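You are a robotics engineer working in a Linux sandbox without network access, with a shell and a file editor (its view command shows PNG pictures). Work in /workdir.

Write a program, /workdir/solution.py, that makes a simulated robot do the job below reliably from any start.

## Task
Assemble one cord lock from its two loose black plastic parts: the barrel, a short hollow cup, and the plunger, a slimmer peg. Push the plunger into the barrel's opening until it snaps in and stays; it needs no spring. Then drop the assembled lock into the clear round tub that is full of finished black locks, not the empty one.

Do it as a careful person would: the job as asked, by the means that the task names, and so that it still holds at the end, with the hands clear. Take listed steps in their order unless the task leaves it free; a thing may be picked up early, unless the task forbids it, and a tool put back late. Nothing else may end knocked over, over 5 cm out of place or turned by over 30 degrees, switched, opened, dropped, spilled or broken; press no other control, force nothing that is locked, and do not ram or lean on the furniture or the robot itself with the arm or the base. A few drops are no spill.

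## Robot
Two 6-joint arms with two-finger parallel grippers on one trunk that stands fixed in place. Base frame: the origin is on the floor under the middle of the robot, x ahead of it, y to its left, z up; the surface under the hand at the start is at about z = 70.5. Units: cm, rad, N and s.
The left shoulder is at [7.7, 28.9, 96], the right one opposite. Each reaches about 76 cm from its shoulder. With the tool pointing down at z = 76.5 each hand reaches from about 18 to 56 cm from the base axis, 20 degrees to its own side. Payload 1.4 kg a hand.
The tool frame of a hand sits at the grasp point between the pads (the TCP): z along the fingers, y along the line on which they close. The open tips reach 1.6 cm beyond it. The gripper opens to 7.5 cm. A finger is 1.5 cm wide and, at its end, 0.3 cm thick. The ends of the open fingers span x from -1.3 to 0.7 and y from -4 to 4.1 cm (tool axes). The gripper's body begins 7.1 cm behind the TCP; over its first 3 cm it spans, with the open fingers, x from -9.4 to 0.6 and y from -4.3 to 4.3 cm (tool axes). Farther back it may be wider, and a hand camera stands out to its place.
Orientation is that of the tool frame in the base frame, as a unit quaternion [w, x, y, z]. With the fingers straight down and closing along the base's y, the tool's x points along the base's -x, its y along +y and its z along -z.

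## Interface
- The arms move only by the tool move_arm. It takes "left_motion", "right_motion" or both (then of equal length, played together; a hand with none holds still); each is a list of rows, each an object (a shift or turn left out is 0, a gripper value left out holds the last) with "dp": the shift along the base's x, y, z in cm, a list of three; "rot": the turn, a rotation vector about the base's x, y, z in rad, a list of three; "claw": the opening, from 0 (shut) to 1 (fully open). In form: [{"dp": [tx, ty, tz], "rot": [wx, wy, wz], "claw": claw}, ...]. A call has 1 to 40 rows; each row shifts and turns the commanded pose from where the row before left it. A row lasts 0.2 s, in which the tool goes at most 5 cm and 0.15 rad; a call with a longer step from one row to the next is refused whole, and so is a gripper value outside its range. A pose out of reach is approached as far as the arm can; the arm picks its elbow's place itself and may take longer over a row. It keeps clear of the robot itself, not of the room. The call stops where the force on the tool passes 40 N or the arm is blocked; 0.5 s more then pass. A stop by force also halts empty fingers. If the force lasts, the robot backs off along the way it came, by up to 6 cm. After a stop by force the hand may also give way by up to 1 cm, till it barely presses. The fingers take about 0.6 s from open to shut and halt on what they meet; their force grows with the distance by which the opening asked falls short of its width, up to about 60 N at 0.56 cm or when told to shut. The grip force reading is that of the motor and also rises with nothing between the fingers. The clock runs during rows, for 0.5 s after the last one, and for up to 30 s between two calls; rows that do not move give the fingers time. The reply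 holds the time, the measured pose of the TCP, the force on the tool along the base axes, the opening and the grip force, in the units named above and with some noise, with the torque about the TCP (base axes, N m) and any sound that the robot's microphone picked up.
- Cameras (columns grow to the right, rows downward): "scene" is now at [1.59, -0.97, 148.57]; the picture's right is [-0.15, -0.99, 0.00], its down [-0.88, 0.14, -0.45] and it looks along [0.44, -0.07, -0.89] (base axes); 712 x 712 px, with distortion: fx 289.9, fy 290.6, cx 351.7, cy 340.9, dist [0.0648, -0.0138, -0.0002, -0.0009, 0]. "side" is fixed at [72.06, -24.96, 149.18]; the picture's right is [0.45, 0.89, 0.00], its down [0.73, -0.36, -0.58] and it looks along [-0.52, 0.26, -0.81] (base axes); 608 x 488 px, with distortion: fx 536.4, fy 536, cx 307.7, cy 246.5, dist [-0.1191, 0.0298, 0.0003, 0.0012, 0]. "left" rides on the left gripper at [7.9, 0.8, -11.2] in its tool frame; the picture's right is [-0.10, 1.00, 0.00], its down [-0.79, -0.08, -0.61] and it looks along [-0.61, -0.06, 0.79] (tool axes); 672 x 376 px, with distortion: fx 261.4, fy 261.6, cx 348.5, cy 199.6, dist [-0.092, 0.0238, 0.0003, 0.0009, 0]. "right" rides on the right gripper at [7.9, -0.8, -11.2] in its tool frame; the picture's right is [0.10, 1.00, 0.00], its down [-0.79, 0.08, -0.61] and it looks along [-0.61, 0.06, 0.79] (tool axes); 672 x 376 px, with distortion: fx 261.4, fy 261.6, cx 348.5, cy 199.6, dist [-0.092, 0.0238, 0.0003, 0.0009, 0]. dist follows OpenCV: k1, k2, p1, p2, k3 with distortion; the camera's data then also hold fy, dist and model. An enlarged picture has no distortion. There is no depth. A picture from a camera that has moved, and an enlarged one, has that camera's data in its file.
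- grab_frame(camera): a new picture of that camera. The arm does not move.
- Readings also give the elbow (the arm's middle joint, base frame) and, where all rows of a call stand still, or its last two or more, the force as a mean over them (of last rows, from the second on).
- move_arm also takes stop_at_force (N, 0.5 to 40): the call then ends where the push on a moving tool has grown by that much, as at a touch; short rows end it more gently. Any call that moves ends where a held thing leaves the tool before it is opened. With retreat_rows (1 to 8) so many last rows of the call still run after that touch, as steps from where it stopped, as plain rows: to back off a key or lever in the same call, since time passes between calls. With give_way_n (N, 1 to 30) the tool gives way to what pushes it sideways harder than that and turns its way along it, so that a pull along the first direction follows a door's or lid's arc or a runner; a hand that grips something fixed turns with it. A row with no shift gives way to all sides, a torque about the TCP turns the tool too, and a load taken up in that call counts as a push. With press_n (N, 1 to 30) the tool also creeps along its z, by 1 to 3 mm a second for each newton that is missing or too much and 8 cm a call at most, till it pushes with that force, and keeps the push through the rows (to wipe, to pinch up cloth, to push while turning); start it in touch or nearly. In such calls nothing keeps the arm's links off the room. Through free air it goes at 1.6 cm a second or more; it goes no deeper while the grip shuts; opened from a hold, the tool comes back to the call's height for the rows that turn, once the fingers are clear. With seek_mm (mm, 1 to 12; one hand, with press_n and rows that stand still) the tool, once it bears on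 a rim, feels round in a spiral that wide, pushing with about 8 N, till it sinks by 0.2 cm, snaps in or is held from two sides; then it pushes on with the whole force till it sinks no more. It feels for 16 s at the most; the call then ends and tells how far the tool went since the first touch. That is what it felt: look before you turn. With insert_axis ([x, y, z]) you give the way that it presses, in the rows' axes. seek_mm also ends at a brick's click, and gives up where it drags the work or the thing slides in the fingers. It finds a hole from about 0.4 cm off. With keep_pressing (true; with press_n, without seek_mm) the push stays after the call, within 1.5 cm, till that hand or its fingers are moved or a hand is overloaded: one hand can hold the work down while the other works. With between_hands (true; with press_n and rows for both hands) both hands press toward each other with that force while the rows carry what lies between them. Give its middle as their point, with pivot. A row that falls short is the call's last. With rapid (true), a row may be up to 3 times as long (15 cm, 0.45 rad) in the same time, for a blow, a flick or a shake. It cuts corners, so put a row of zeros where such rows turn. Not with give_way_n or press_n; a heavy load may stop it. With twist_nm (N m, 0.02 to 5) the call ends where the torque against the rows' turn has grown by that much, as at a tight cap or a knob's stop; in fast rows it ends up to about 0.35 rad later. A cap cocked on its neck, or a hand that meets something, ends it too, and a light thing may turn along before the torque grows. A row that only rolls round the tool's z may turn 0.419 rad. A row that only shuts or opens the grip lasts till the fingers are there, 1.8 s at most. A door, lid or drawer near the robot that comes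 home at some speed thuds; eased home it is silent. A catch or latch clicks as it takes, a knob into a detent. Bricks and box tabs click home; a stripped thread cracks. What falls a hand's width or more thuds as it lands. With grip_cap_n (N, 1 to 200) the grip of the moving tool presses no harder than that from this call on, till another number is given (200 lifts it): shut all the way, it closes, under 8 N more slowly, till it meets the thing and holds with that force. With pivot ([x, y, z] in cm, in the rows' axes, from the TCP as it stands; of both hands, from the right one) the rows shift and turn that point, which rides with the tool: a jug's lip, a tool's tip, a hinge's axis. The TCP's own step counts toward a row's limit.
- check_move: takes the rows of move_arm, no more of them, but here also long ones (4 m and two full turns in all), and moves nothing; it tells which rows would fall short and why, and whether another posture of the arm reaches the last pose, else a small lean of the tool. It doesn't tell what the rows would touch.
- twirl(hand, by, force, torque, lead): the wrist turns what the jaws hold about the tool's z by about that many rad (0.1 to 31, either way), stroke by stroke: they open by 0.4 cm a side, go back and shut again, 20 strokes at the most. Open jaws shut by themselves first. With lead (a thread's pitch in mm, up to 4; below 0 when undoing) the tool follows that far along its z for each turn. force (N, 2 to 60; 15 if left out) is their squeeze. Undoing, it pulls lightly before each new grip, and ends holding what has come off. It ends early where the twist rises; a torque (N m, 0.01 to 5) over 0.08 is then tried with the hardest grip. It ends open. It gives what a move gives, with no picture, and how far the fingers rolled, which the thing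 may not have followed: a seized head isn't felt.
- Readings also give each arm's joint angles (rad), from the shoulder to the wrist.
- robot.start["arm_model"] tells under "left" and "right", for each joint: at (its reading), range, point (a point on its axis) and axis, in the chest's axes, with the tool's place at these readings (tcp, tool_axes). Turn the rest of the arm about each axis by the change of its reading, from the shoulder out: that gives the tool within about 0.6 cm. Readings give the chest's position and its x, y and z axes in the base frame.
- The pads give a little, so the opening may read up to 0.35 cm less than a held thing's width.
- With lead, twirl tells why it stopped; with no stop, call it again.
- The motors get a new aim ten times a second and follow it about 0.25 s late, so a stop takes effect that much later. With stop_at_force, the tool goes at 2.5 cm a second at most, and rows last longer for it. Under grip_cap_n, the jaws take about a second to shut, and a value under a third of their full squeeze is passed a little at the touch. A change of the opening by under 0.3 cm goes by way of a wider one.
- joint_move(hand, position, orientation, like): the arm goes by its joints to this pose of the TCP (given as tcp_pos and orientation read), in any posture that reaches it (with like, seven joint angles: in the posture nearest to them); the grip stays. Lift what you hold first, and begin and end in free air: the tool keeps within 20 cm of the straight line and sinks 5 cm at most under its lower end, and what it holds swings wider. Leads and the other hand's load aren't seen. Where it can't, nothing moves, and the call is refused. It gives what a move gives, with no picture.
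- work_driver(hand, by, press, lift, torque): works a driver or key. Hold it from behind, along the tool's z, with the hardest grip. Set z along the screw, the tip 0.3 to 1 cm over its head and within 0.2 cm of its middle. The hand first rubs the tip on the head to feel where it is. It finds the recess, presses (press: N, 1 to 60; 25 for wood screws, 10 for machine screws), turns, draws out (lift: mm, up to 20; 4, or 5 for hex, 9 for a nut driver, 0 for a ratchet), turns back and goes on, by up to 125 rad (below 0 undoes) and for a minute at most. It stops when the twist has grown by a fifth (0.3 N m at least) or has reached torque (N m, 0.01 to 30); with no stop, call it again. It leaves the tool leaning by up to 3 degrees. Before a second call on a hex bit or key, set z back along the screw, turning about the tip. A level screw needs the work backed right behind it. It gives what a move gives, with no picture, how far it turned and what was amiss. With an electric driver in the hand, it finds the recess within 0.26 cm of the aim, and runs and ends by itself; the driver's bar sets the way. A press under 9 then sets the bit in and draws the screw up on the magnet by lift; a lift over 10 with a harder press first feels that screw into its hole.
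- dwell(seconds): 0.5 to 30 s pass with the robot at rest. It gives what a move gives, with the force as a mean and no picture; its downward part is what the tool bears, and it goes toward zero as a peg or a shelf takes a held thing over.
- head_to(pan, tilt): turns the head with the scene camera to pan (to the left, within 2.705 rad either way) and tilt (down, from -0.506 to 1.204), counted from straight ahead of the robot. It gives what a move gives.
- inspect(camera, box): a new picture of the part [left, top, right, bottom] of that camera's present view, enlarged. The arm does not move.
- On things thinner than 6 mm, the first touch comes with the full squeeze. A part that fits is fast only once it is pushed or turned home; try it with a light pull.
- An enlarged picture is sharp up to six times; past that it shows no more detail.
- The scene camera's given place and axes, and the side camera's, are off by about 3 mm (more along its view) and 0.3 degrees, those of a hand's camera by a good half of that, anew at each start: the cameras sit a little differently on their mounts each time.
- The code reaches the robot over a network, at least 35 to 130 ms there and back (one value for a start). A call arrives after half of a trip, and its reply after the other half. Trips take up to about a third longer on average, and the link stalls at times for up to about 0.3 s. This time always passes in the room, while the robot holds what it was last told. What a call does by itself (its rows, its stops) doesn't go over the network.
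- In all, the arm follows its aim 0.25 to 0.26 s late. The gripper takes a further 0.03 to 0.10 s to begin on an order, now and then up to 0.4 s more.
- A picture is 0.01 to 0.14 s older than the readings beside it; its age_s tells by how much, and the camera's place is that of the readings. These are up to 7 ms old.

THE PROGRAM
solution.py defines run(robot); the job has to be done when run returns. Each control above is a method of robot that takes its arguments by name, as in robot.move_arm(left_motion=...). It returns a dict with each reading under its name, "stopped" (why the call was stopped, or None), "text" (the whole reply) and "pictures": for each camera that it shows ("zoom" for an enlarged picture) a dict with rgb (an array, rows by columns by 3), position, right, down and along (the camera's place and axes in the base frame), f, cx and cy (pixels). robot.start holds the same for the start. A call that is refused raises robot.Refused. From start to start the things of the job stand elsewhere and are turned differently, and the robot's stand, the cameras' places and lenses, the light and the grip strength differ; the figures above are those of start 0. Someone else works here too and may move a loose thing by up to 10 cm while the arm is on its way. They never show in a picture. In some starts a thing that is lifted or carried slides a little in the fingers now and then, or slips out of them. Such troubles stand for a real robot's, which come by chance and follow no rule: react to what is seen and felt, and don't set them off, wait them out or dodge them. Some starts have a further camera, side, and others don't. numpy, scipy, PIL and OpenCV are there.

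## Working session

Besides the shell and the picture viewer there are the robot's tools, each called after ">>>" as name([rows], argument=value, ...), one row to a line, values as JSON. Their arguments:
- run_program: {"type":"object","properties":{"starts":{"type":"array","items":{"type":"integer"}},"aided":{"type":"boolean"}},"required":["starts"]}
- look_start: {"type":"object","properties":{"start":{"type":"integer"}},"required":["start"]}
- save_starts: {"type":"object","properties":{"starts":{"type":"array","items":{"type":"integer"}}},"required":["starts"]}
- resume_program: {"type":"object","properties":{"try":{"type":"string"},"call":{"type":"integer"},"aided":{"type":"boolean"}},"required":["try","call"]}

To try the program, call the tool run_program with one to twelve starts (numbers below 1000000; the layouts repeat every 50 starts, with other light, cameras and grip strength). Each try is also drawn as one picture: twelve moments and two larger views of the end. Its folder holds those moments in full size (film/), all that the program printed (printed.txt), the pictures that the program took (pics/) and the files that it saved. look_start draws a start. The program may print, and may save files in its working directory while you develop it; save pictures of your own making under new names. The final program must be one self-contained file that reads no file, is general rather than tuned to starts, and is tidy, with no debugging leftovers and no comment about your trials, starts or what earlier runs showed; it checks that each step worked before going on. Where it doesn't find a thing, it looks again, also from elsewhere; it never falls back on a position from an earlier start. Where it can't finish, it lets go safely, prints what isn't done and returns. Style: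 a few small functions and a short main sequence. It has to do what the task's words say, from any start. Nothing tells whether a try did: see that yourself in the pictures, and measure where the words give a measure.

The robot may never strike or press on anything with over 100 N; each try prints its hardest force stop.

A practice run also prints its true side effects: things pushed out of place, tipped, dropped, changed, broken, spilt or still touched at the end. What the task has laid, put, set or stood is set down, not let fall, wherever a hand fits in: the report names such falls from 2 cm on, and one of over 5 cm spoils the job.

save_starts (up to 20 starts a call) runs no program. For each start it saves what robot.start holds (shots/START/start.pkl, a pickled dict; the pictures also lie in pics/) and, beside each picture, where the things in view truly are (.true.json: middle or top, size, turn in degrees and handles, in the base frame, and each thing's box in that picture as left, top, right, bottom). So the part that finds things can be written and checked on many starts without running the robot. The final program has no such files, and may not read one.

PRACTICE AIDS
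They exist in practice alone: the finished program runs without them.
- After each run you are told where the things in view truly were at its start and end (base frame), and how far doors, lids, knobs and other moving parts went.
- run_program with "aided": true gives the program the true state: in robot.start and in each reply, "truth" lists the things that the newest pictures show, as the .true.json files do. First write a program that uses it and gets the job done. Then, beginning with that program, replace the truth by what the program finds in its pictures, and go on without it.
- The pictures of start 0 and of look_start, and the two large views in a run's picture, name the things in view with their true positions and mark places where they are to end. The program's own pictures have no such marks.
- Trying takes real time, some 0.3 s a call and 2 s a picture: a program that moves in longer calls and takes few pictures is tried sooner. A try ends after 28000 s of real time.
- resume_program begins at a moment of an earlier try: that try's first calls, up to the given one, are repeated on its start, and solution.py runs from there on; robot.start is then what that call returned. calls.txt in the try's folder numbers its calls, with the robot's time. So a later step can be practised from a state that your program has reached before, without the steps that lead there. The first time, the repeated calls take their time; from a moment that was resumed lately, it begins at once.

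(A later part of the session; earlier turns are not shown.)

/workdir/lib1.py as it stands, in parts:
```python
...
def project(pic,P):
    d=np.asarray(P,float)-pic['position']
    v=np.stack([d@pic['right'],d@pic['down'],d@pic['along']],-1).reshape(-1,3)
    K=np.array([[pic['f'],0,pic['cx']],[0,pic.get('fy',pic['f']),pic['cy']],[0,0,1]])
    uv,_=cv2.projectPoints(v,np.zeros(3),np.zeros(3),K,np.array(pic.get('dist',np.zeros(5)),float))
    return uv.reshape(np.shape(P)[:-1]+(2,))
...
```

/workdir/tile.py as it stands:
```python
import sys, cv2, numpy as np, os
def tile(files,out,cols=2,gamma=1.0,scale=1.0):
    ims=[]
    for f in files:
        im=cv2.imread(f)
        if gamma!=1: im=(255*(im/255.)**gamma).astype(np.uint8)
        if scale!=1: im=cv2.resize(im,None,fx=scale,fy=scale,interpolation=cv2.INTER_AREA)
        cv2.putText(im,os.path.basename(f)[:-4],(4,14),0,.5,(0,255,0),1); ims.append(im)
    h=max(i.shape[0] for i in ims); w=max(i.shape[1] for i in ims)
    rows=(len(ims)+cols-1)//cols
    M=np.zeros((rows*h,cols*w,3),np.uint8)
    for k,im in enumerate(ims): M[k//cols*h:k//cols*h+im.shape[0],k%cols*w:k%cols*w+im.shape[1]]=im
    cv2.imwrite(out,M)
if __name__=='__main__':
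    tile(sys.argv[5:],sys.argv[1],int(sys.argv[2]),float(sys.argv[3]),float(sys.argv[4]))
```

>>> run_program(starts=[0,4], aided=true)

```text
start 0: the program ran to its end; ended at 35 s after 40 calls; force stops 0; side effects: none; picture: runs/008_start0/film.png
truly, at the start (base frame, cm): lock barrel middle [37.7, 8.3, 71.2], turned -54.0 degrees; tub of cord locks middle [35.5, -17.6, 73.8], turned -137.0 degrees; lock plunger middle [54.5, 0.0, 71.2], turned -90.0 degrees; empty clear tub middle [56.2, -15.5, 73.8], turned -90.0 degrees; bag of springs middle [35.4, -40.2, 71.7]
truly, at the end (base frame, cm): lock barrel middle [42.9, 11.8, 71.2], turned -56.0 degrees; tub of cord locks middle [35.5, -17.6, 73.8], turned -137.0 degrees; lock plunger middle [54.5, 0.0, 71.2], turned -90.0 degrees; lock spring coils middle [51.9, 6.2, 70.7], slid to 0.0 (shut 0.0, open 0.7); lock spring coils middle [50.4, 6.3, 70.7], slid to 0.0 (shut 0.0, open 0.7); lock spring middle [52.0, 6.7, 70.7], turned -16.0 degrees; lock spring middle [50.1, 6.7, 70.7], turned 43.0 degrees; lock spring middle [51.1, 7.2, 70.7], turned -160.0 degrees; lock spring middle [52.7, 7.0, 70.7], turned -171.0 degrees; lock spring coils middle [50.9, 7.6, 70.7], slid to 0.0 (shut 0.0, open 0.7); lock spring coils middle [52.6, 7.5, 70.7], slid to 0.0 (shut 0.0, open 0.7); lock spring coils middle [52.6, 8.4, 70.7], slid to 0.0 (shut 0.0, open 0.7); lock spring middle [50.9, 8.5, 70.7], turned -99.0 degrees; lock spring coils middle [50.4, 8.6, 70.7], slid to 0.0 (shut 0.0, open 0.7); lock spring middle [53.1, 8.5, 70.7], turned -72.0 degrees; lock spring middle [50.6, 10.1, 70.7], turned -178.0 degrees
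truly, parts that move: lock spring coils slides from 0 (shut) to 7 (open) mm: 0 at the start, 0 to 0 on the way, 0 at the end; kitchen scale tare button slides from 0 (shut) to 2 (open) mm: -0 at the start, -0 to -0 on the way, -0 at the end
3.66 ] err [ 0.222 -0.23   0.69 ] rerr [-0.271 -0.876 -0.173] F [-2.1, 0.4, 1.7] w 7.5 None
[460.405 107.687] [355.203  68.988]
left go [41.238  4.91  76.66 ] err [-0.668  0.41  -1.13 ] rerr [ 1.172  1.076 -0.173] F [-0.1, -1.1, -1.4] w 7.5 None
ik [ 0.632  0.609  2.68  -1.048  1.596  0.02 ]
[34.85   9.281 74.136]
left go [34.85   9.281 77.136] err [ 0.19  -0.131  0.334] rerr [-0.224 -0.209  0.214] F [0.4, -0.3, 3.3] w 7.5 None
left go [34.85   9.281 74.136] err [-0.2    0.009  0.154] rerr [-0.115 -0.026  0.086] F [-0.6, 0.6, 3.6] w 7.5 None
[383.5 169. ] [361.759 141.76 ]
left go [34.85   9.281 77.136] err [ 0.09  -0.161 -0.126] rerr [-0.115 -0.026  0.086] F [1.4, -0.6, -3.1] w 7.5 None
ik [ 0.628  0.506  2.506 -0.57   1.589  0.022]
[35.267  8.995 74.343]
left go [35.267  8.995 77.343] err [-0.257  0.235 -0.353] rerr [0.49  0.317 0.093] F [0.7, -2.0, -1.9] w 7.5 None
left go [35.267  8.995 74.343] err [ 0.043 -0.005  0.157] rerr [ 0.033 -0.3    0.127] F [-0.3, 0.1, 1.5] w 7.5 None
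[386.    198.189] [359.949 146.532]
left go [35.267  8.995 77.343] err [-0.137  0.105 -0.413] rerr [0.28  0.003 0.059] F [-0.2, -0.9, -2.0] w 7.5 None
ik [0.569 1.137 1.198 0.027 1.584 0.014]
[57.954 -3.056 74.282]
left go [57.954 -3.056 77.282] err [-0.124 -0.084  0.768] rerr [-0.183 -0.717  0.036] F [-5.5, 3.5, 1.2] w 7.5 None
left go [57.954 -3.056 74.282] err [-0.404  0.096  0.148] rerr [0.5   0.372 0.057] F [-5.4, 3.4, 2.4] w 7.5 None
[347.522  99.727] [359.116  86.664]
left go [57.954 -3.056 77.282] err [-0.514  0.146 -1.352] rerr [ 0.813  0.77  -0.124] F [2.4, -0.8, -3.0] w 7.5 None
ik [ 0.573  0.896  1.828 -0.482  1.589  0.015]
[51.604  0.837 74.136]
left go [51.604  0.837 77.136] err [-0.454  0.123 -0.766] rerr [ 0.64   0.812 -0.007] F [5.7, -2.8, -3.5] w 7.5 None
left go [51.604  0.837 74.136] err [-0.264 -0.017  0.434] rerr [ 0.016 -0.077 -0.055] F [-2.7, 1.9, 2.3] w 7.5 None
[355.627 139.935] [362.517 137.683]
left go [51.604  0.837 77.136] err [-0.224  0.103 -0.756] rerr [ 0.254  0.389 -0.005] F [2.2, -1.4, -2.0] w 7.5 None
ik [ 0.572  0.931  1.577 -0.066  1.585  0.017]
[52.035  0.573 74.343]
left go [52.035  0.573 77.343] err [ 0.065 -0.133  0.787] rerr [-0.462 -1.418 -0.149] F [-4.9, 3.0, 2.1] w 7.5 None
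left go [52.035  0.573 74.343] err [-0.175  0.127  0.317] rerr [ 0.147 -0.196 -0.177] F [-2.0, 0.8, 2.1] w 7.5 None
[356.363 149.476] [360.821 145.812]
left go [52.035  0.573 77.343] err [-0.605  0.407 -1.313] rerr [1.07 1.09 0.03] F [-0.6, -0.3, -3.0] w 7.5 None

start 4: the program ran to its end; ended at 35 s after 40 calls; force stops 0; side effects: none; picture: runs/008_start4/film.png
truly, at the start (base frame, cm): lock barrel middle [36.3, 8.5, 71.2], turned -168.0 degrees; tub of cord locks middle [31.3, -12.5, 73.8], turned -119.0 degrees; empty clear tub middle [56.2, -15.5, 73.8], turned -90.0 degrees; bag of springs middle [35.4, -40.2, 71.7]; lock plunger middle [54.5, 0.0, 71.2], turned -90.0 degrees; kitchen scale tare button middle [56.9, -39.0, 72.4], slid to -0.0 (shut 0.0, open 0.2); kitchen scale middle [65.5, -33.5, 71.4], turned -90.0 degrees
truly, at the end (base frame, cm): lock barrel middle [36.3, 8.5, 71.2], turned -168.0 degrees; tub of cord locks middle [31.3, -12.5, 73.8], turned -119.0 degrees; lock plunger middle [54.5, 0.0, 71.2], turned -90.0 degrees; lock spring coils middle [51.9, 6.2, 70.7], slid to 0.0 (shut 0.0, open 0.7); lock spring coils middle [50.4, 6.3, 70.7], slid to 0.0 (shut 0.0, open 0.7); lock spring middle [52.0, 6.7, 70.7], turned -16.0 degrees; lock spring middle [50.1, 6.7, 70.7], turned 43.0 degrees; lock spring middle [52.7, 7.0, 70.7], turned -171.0 degrees; lock spring middle [51.1, 7.2, 70.7], turned -160.0 degrees; lock spring coils middle [52.6, 7.5, 70.7], slid to 0.0 (shut 0.0, open 0.7); lock spring coils middle [50.9, 7.6, 70.7], slid to 0.0 (shut 0.0, open 0.7); lock spring coils middle [52.6, 8.4, 70.7], slid to 0.0 (shut 0.0, open 0.7); lock spring middle [53.1, 8.5, 70.7], turned -72.0 degrees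; lock spring middle [50.9, 8.5, 70.7], turned -99.0 degrees; lock spring coils middle [50.4, 8.6, 70.7], slid to 0.0 (shut 0.0, open 0.7); lock spring middle [50.6, 10.1, 70.7], turned -178.0 degrees
truly, parts that move: kitchen scale tare button slides from 0 (shut) to 2 (open) mm: -0 at the start, -0 to -0 on the way, -0 at the end; lock spring coils slides from 0 (shut) to 7 (open) mm: 0 at the start, 0 to 0 on the way, 0 at the end
38  5.11  73.66 ] err [ 0.212 -0.25   0.72 ] rerr [ 0.05  -0.615 -0.173] F [-1.4, 0.6, 0.5] w 7.5 None
[336.508  69.771] [355.66  70.39]
left go [39.838  5.11  76.66 ] err [-0.398  0.25  -1.09 ] rerr [ 1.425  1.118 -0.173] F [-0.4, -0.7, -2.7] w 7.5 None
ik [ 0.66   0.605  2.729 -1.091  1.618  0.037]
[33.45   9.481 74.136]
left go [33.45   9.481 77.136] err [ 0.32  -0.211  0.264] rerr [-0.317 -0.34   0.297] F [0.8, -0.1, 2.2] w 7.5 None
left go [33.45   9.481 74.136] err [-0.04   0.169 -0.056] rerr [0.122 0.381 0.426] F [-0.4, 1.6, 2.7] w 7.5 None
[352.137 152.634] [359.118 146.613]
left go [33.45   9.481 77.136] err [ 0.37  -0.091  0.064] rerr [-0.317 -0.34   0.297] F [1.5, -1.1, -2.7] w 7.5 None
ik [ 0.653  0.486  2.558 -0.601  1.605  0.04 ]
[33.867  9.195 74.343]
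left go [33.867  9.195 77.343] err [-0.107  0.185 -0.343] rerr [ 0.278  0.229 -0.105] F [-0.1, 0.4, -3.2] w 7.5 None
left go [33.867  9.195 74.343] err [ 0.223 -0.125  0.417] rerr [-0.325 -0.497 -0.129] F [-0.7, 0.1, 3.0] w 7.5 None
[352.708 144.712] [359.928 142.35 ]
left go [33.867  9.195 77.343] err [-0.147  0.105 -0.093] rerr [ 0.31   0.065 -0.331] F [0.5, 1.3, -5.6] w 7.5 None
ik [0.569 1.139 1.195 0.028 1.585 0.014]
[57.954 -3.056 74.282]
left go [57.954 -3.056 77.282] err [ 0.216 -0.354  0.588] rerr [-0.327 -0.677  0.096] F [-6.8, 2.9, 0.9] w 7.5 None
left go [57.954 -3.056 74.282] err [ 0.106 -0.094  0.318] rerr [0.012 0.134 0.142] F [-3.0, 2.1, 1.5] w 7.5 None
[325.94   95.568] [356.666  77.5  ]
left go [57.954 -3.056 77.282] err [-0.044  0.086 -1.132] rerr [0.396 0.557 0.134] F [5.3, -3.9, -3.5] w 7.5 None
ik [ 0.574  0.897  1.826 -0.481  1.589  0.015]
[51.604  0.837 74.136]
left go [51.604  0.837 77.136] err [-0.094  0.033 -0.866] rerr [0.493 0.854 0.045] F [2.8, -0.9, -1.8] w 7.5 None
left go [51.604  0.837 74.136] err [ 0.216 -0.187  0.634] rerr [-0.305 -0.467  0.122] F [-1.3, 0.8, 2.5] w 7.5 None
[348.37 143.23] [360.46 133.49]
left go [51.604  0.837 77.136] err [-0.124  0.103 -0.756] rerr [0.13  0.316 0.207] F [3.4, -1.6, -2.7] w 7.5 None
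ik [ 0.572  0.932  1.575 -0.066  1.585  0.017]
[52.035  0.573 74.343]
left go [52.035  0.573 77.343] err [ 0.385 -0.173  0.797] rerr [-0.812 -1.431  0.097] F [-2.9, 1.3, 1.9] w 7.5 None
left go [52.035  0.573 74.343] err [0.035 0.067 0.307] rerr [ 0.015 -0.23   0.173] F [-1.2, 1.3, 0.8] w 7.5 None
[351.187 154.636] [359.608 145.493]
left go [52.035  0.573 77.343] err [-0.415  0.317 -1.293] rerr [0.766 0.952 0.079] F [0.8, -0.8, -2.1] w 7.5 None
```

```bash
cd /workdir; python3 tile.py v/a.png 2 0.55 1 runs/008_start4/pics/*zoom.png; python3 tile.py v/b.png 3 0.8 0.7 runs/008_start0/pics/0[0-9][1-9]_left.png runs/008_start0/pics/*zoom.png
```

```text
(no output)
```

View /workdir/v/a.png

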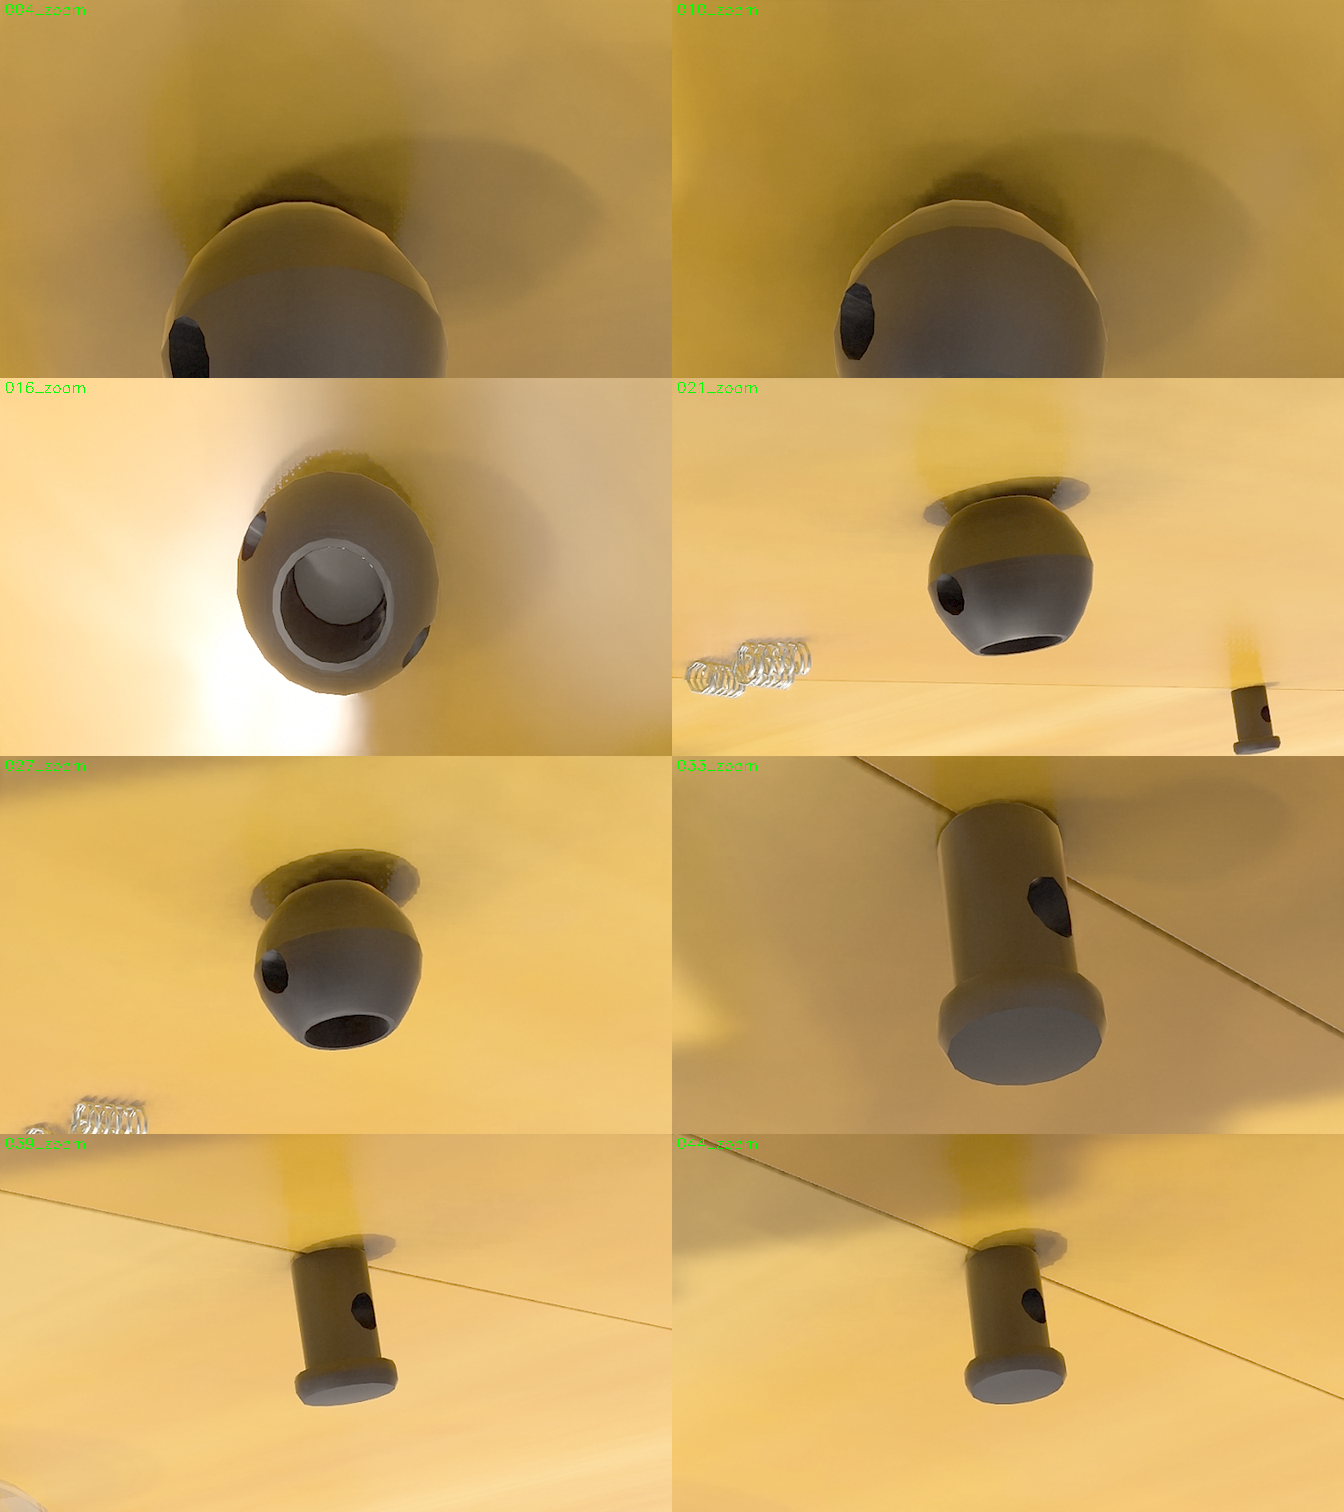

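View /workdir/v/b.png

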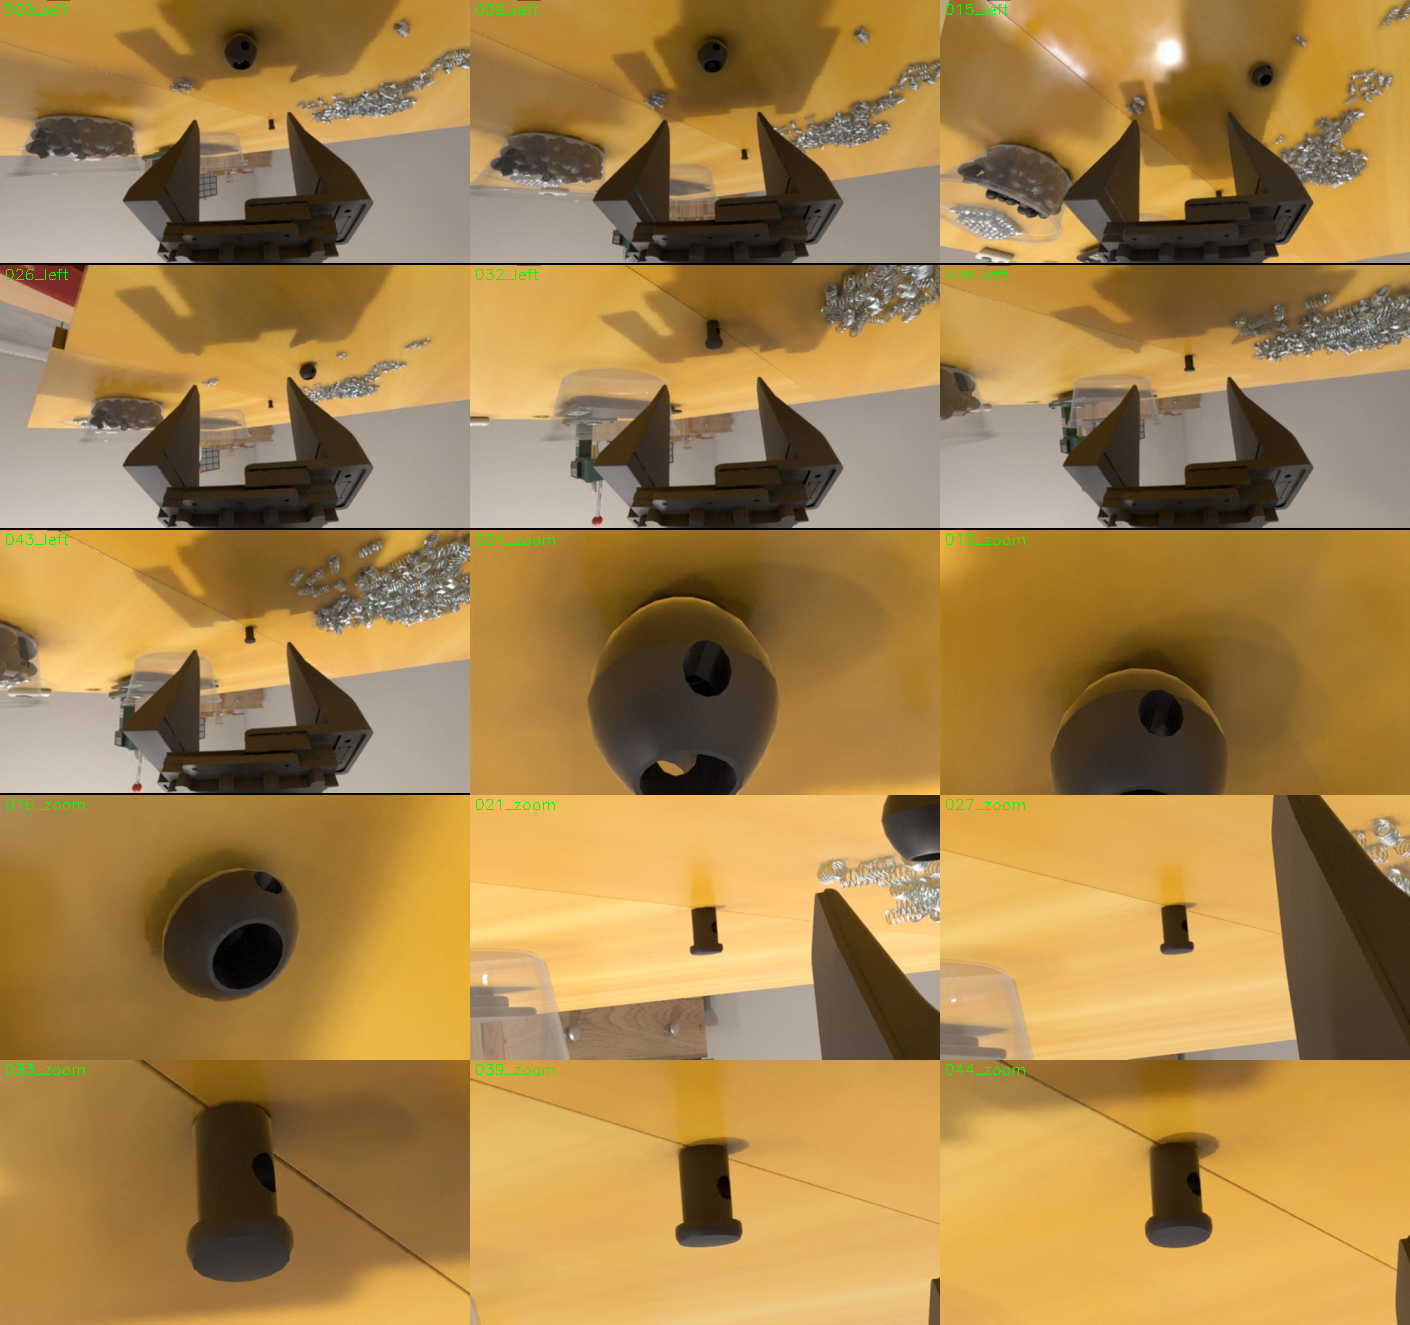

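```bash
cd /workdir; cat > fit0.py <<'E'
from lib1 import *
from scipy.ndimage import map_coordinates
ANG=np.linspace(0,2*np.pi,64,endpoint=False)
def frame(axis):
    a=axis/np.linalg.norm(axis); u=np.cross(a,[0.3,1,0.1]); u/=np.linalg.norm(u); return np.array([u,np.cross(a,u),a]).T
def pin(pic,P):
    v=(P-pic['position'])@np.array([pic['right'],pic['down'],pic['along']]).T
    return v[...,:2]/v[...,2:]*pic['f']+[pic['cx'],pic['cy']]
def hull(pic,prof,pos,F,gap=3):
    prof=np.array(prof)
    loc=np.stack([np.outer(prof[:,0],np.cos(ANG)),np.outer(prof[:,0],np.sin(ANG)),np.repeat(prof[:,1:2],len(ANG),1)],-1).reshape(-1,3)
    uv=pin(pic,pos+loc@F.T)
    i=cv2.convexHull(uv.astype(np.float32),returnPoints=False)[:,0]; i=np.r_[i,i[0]]
    seg=np.diff(uv[i],axis=0); ln=np.linalg.norm(seg,axis=1); s=np.r_[0,np.cumsum(ln)]
    t=np.arange(0,s[-1],gap); k=np.searchsorted(s,t,side='right')-1; w=((t-s[k])/ln[k])[:,None]
    n=np.c_[seg[k,1],-seg[k,0]]/ln[k,None]
    return i[k],i[k+1],w,n,uv[i],loc
def edges(img,uv,n,reach,sign=1):
    t=np.arange(-reach,reach+.01,.5)
    pts=uv[:,None]+t[None,:,None]*n[:,None]
    v=map_coordinates(img,[pts[...,1],pts[...,0]],order=1,mode='nearest')
    g=sign*(v[:,2:]-v[:,:-2]); t=t[1:-1]
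    k=np.clip(np.argmax(g*(1-.5*(t/reach)**2),1),1,len(t)-2); r=np.arange(len(k))
    a,b,c=g[r,k-1],g[r,k],g[r,k+1]
    return t[k]+.5*np.clip(.5*(a-c)/np.minimum(a-2*b+c,-1e-6),-1,1),b
def guess(pic,size):
    R=pic['rgb'][...,0].astype(np.float32); m=(R<.4*np.percentile(R,70)).astype(np.uint8)
    m=cv2.morphologyEx(m,cv2.MORPH_OPEN,np.ones((7,7)))
    n,lab,st,c=cv2.connectedComponentsWithStats(m)
    d=np.linalg.norm(c-[336,189],axis=1)+1e3*(st[:,4]<500); d[0]=1e9; k=np.argmin(d)
    z=pic['f']*size/st[k,2]
    return pic['position']+z*(pic['along']+(c[k,0]-pic['cx'])/pic['f']*pic['right']+(c[k,1]-pic['cy'])/pic['f']*pic['down'])-[0,0,.75]
def bundle(pics,model,th0,size,rim=None,out='v/a.png',fixth=0):
    imgs=[cv2.GaussianBlur(np.sqrt(p['rgb'][...,0].astype(np.float32)+4),(0,0),1.) for p in pics]
    X=np.array([np.r_[guess(p,size),0,0] for p in pics]); th=np.array(th0,float)
    for it,reach in enumerate([20,15,10,6,4,3,3,3,2.5,2.5]):
        obs=[]
        for j,p in enumerate(pics):
            F=frame(np.r_[X[j,3:],1]); parts=model(th)
            hs=[hull(p,pr,X[j,:3],F) for pr in parts]
            for a,(i0,i1,w,n,poly,loc) in enumerate(hs):
                inner=(rim is not None and a==len(hs)-1)
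                if inner and it<4: continue
                L=loc[i0]*(1-w)+loc[i1]*w; uv=pin(p,X[j,:3]+L@F.T)
                ok=(L[:,2]>(.3 if rim else -1))&(uv[:,1]>3)&(uv[:,1]<374)
                if not rim:
                    for b,h in enumerate(hs):
                        if b!=a: ok&=np.array([cv2.pointPolygonTest(h[4].astype(np.float32),tuple(u),True)<-2 for u in uv])
                d,g=edges(imgs[j],uv,n,reach+(3 if inner and it<7 else 0))
                ok&=g>(.05 if inner else .15)
                obs.append((j,a,i0[ok],i1[ok],w[ok],n[ok],(uv+d[:,None]*n)[ok]))
        def res(x):
            X_=x[:X.size].reshape(X.shape); th_=x[X.size:]; parts=model(th_); r=[]
            for j,a,i0,i1,w,n,uv in obs:
                prof=np.array(parts[a]); F=frame(np.r_[X_[j,3:],1])
                lo=lambda i: np.c_[prof[i//64,0]*np.cos(ANG[i%64]),prof[i//64,0]*np.sin(ANG[i%64]),prof[i//64,1]]
                r.append(((pin(pics[j],X_[j,:3]+(lo(i0)*(1-w)+lo(i1)*w)@F.T)-uv)*n).sum(1))
            r.append((th_-th0)*(1000 if it<3 or fixth else 10)); r.append(X_[:,3:].ravel()*10)
            return np.concatenate(r)
        s=least_squares(res,np.r_[X.ravel(),th],loss='soft_l1',f_scale=max(.4,reach/10),max_nfev=15)
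        X=s.x[:X.size].reshape(X.shape); th=s.x[X.size:]
    print('th',th,'med',np.median(np.abs(s.fun)))
    ims=[]
    for j,p in enumerate(pics):
        im=(255*(p['rgb'][...,::-1]/255.)**.55).astype(np.uint8).copy(); F=frame(np.r_[X[j,3:],1])
        print(X[j,:3],np.degrees(X[j,3:]),np.linalg.norm(X[j,:3]-p['position']))
        for pr in model(th): cv2.polylines(im,[(hull(p,pr,X[j,:3],F)[4]*16).astype(np.int32)],True,(0,255,0),1,cv2.LINE_AA,4)
        ims.append(im)
    if len(ims)%2: ims.append(ims[0]*0)
    cv2.imwrite(out,np.vstack([np.hstack(ims[k:k+2]) for k in range(0,len(ims),2)]))
if __name__=='__main__':
    p0=pickle.load(open('runs/008_start0/pics.pkl','rb')); p4=pickle.load(open('runs/008_start4/pics.pkl','rb'))
    hh=[0,.15,.3,.45,.6,.75,.9,1.05,1.2,1.35]
    def barrel(t): return [list(zip(np.r_[t[:5],.9,t[5:9]],hh))+[(t[9],t[11])],[(t[10],t[11])]]
    bundle([p4[2],p4[3],p4[4],p0[0],p0[2]],barrel,[.5,.67,.78,.85,.89,.89,.85,.78,.67,.53,.45,1.5],1.8,rim=1)
    def plunger(t): return [[(t[0]-t[1],0),(t[0],t[2]),(t[0],1.3)],[(t[3],t[4]),(t[5],t[6]),(t[5],t[7]),(t[8],1.5)]]
    bundle(p4[5:]+p0[5:],plunger,[.4,.04,.04,.45,1.2,.53,1.28,1.42,.48],1.06,out='v/b.png')
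E
time python3 fit0.py
```

```text
th [0.5   0.63  0.78  0.821 0.862 0.893 0.849 0.777 0.686 0.516 0.459 1.55 ] med 0.3569661293910452
[35.841  7.657 70.412] [-8.64   2.587] 15.424007972225315
[35.951  8.111 70.866] [1.868 3.717] 17.254577607744796
[36.02   8.074 70.735] [1.091 3.156] 17.22544119004318
[38.007  7.561 70.294] [ 0.754 -0.911] 11.204494231055456
[43.106 11.549 70.307] [ 0.372 -1.33 ] 17.146792191524938
th [ 0.389 -0.042 -0.008  0.51   1.259  0.528  1.295  1.401  0.492] med 0.31056226695934824
[53.837 -1.03  71.034] [-0.977  4.765] 10.759466561239089
[53.586 -0.41  71.104] [0.704 4.525] 16.44897073432837
[53.812 -0.283 71.156] [-0.203  3.611] 16.836382605608865
[54.629 -0.661 70.661] [-1.743  0.573] 11.750657141661673
[54.417 -0.474 70.508] [-0.189  0.095] 17.7185372477074
[54.594 -0.394 70.536] [-1.076  0.215] 17.930104865136805
real	0m10.917s
user	0m21.009s
sys	0m0.088s
```

View /workdir/v/a.png

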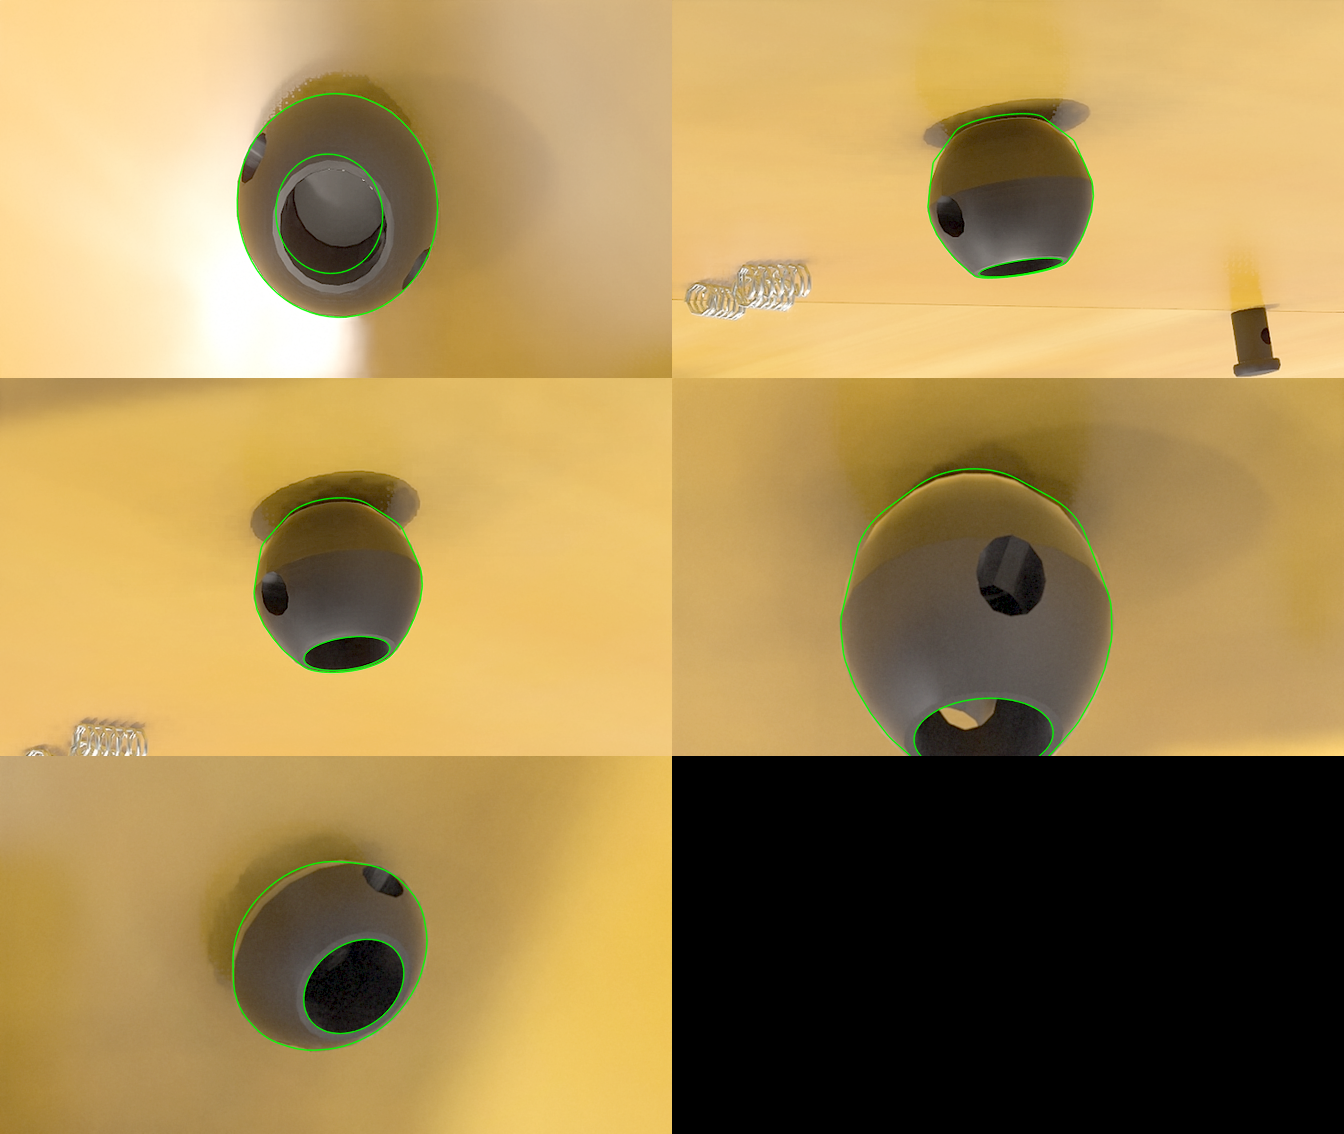

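View /workdir/v/b.png

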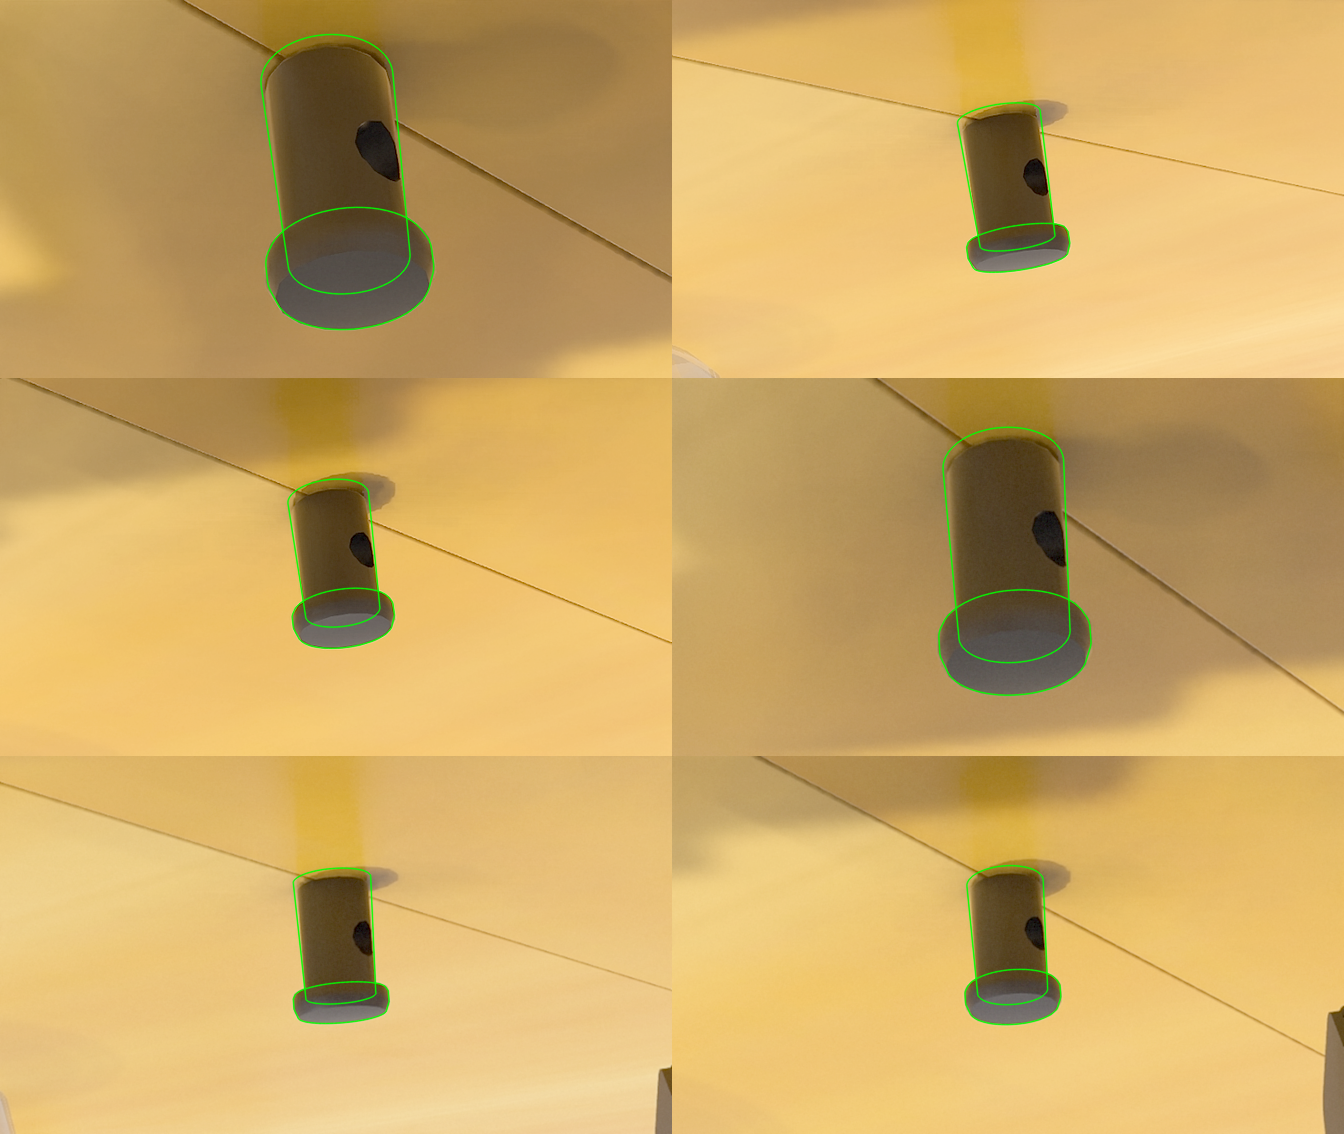

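```bash
cd /workdir; python3 - <<'E'
import cv2,numpy as np
a=cv2.imread('runs/008_start4/pics/021_zoom.png')[90:290,240:440]
b=cv2.imread('runs/008_start4/pics/039_zoom.png')[90:290,240:440]
c=cv2.imread('runs/008_start4/pics/016_zoom.png')[130:330,240:440]
d=cv2.imread('runs/008_start4/pics/033_zoom.png')[20:220,230:430]
f=lambda x:cv2.resize((255*(x/255.)**.5).astype(np.uint8),None,fx=4,fy=4,interpolation=cv2.INTER_CUBIC)
cv2.imwrite('v/a.png',np.vstack([np.hstack([f(a),f(b)]),np.hstack([f(c),f(d)])]))
E
```

```text
(no output)
```

View /workdir/v/a.png

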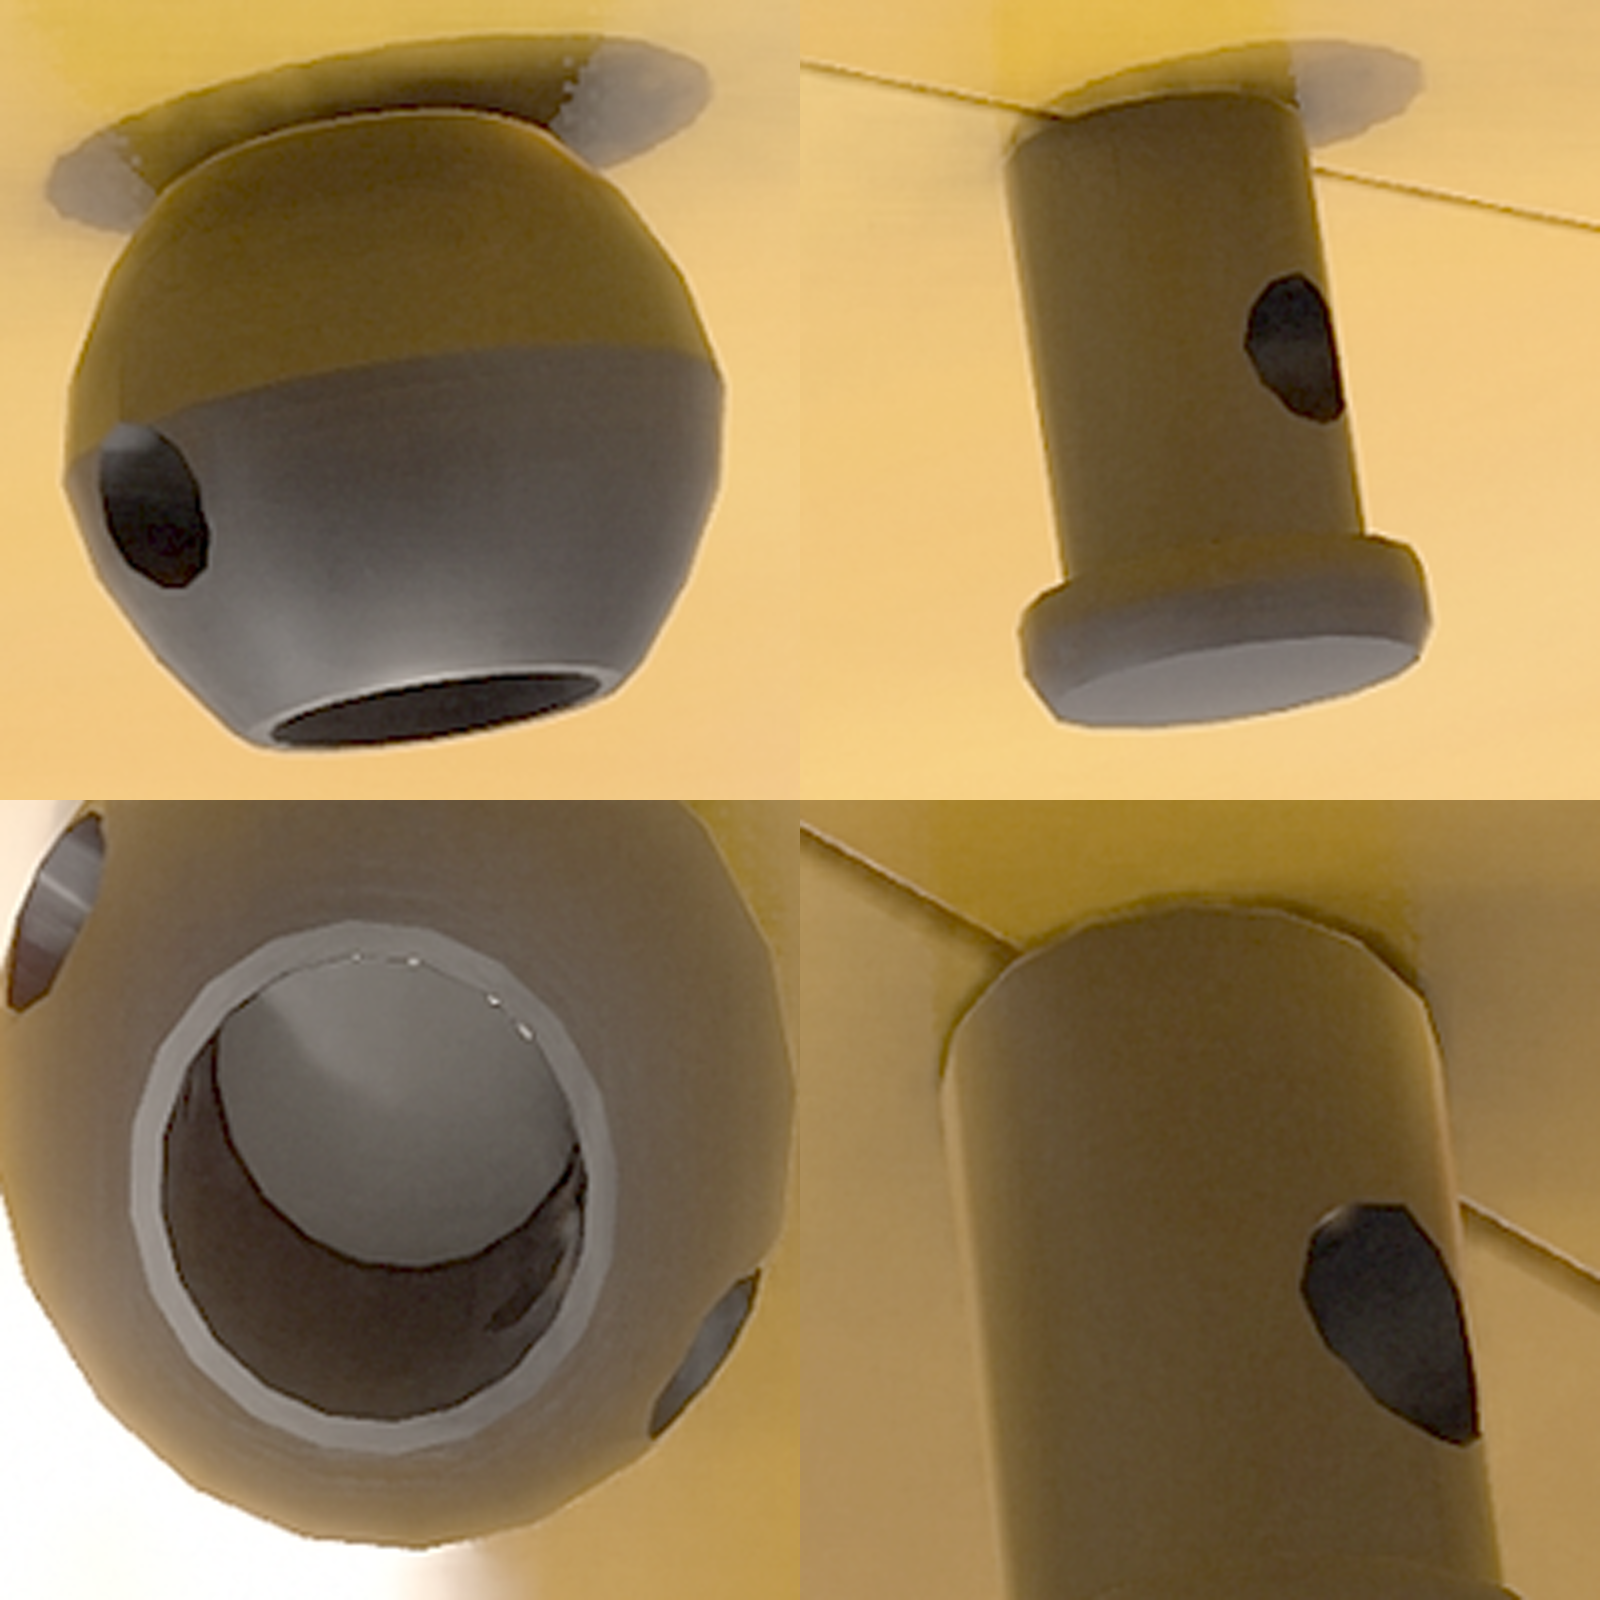

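```bash
cd /workdir; python3 - <<'E'
s=open('fit0.py').read()
a=s.index("    hh=[0,.15")
s=s[:a]+'''    def barrel(t): return [[(t[0],t[1]),(t[2],t[3]),(t[4],t[5]),(.895,t[6]),(t[7],t[8]),(t[9],t[10]),(t[11],1.5)],[(t[12],1.5)]]
    bundle([p4[3],p4[4],p0[0],p0[2],p0[1],p4[0]][:4],barrel,[.5,.02,.7,.2,.83,.45,.75,.85,.97,.67,1.3,.52,.455],1.8,rim=1)
    def plunger(t): return [[(t[0]-.03,t[1]),(t[0],t[1]+.04),(t[0],1.3)],[(t[2],t[3]),(.53,t[4]),(t[5],1.45)]]
    bundle(p4[5:]+p0[5:],plunger,[.395,0.03,.51,1.2,1.32,.48],1.06,out='v/b.png')
'''
s=s.replace("ok=(L[:,2]>(.3 if rim else -1))","ok=(L[:,2]>(.5 if rim and it<6 else -1))")
s=s.replace("d,g=edges(imgs[j],uv,n,reach+(3 if inner and it<7 else 0))","d,g=edges(imgs[j],uv,n,reach+(3 if inner and it<7 else 0))\n                if rim and not inner:\n                    d2,g2=edges(imgs[j],uv,n,reach,-1); sw=(g2>g)&(L[:,2]<.5); d[sw]=d2[sw]; g[sw]=g2[sw]")
s=s.replace("[20,15,10,6,4,3,3,3,2.5,2.5]","[20,15,10,6,4,3,3,3,2.5,2.5,2.5,2.5]")
open('fit0.py','w').write(s)
E
python3 fit0.py; python3 -c "
import cv2,numpy as np
a=cv2.imread('v/a.png');b=cv2.imread('v/b.png')
cv2.imwrite('v/a.png',np.vstack([a,b]))"
```

```text
th [0.523 0.021 0.708 0.214 0.818 0.479 0.748 0.844 1.001 0.663 1.327 0.499 0.453] med 0.36871344778205506
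[35.745  8.264 70.956] [1.706 3.805] 16.98306018724256
[35.858  8.196 70.867] [0.76 3.36] 16.986046423429016
[37.916  7.631 70.417] [ 0.571 -0.874] 11.038039584052461
[43.011 11.529 70.522] [ 0.331 -1.365] 16.91194549813259
th [ 0.384 -0.017  0.508  1.145  1.296  0.46 ] med 0.4393078578701054
[53.646 -0.876 71.183] [4.035 0.93 ] 10.472587627489006
[53.437 -0.305 71.211] [5.712 1.287] 16.24474212457721
[53.71  -0.215 71.255] [4.914 0.511] 16.683108490622477
[54.421 -0.518 70.818] [ 3.22  -3.091] 11.45294513713199
[54.227 -0.353 70.626] [ 4.451 -2.871] 17.469825168925052
[54.368 -0.252 70.689] [ 4.332 -3.176] 17.624173513088596
```

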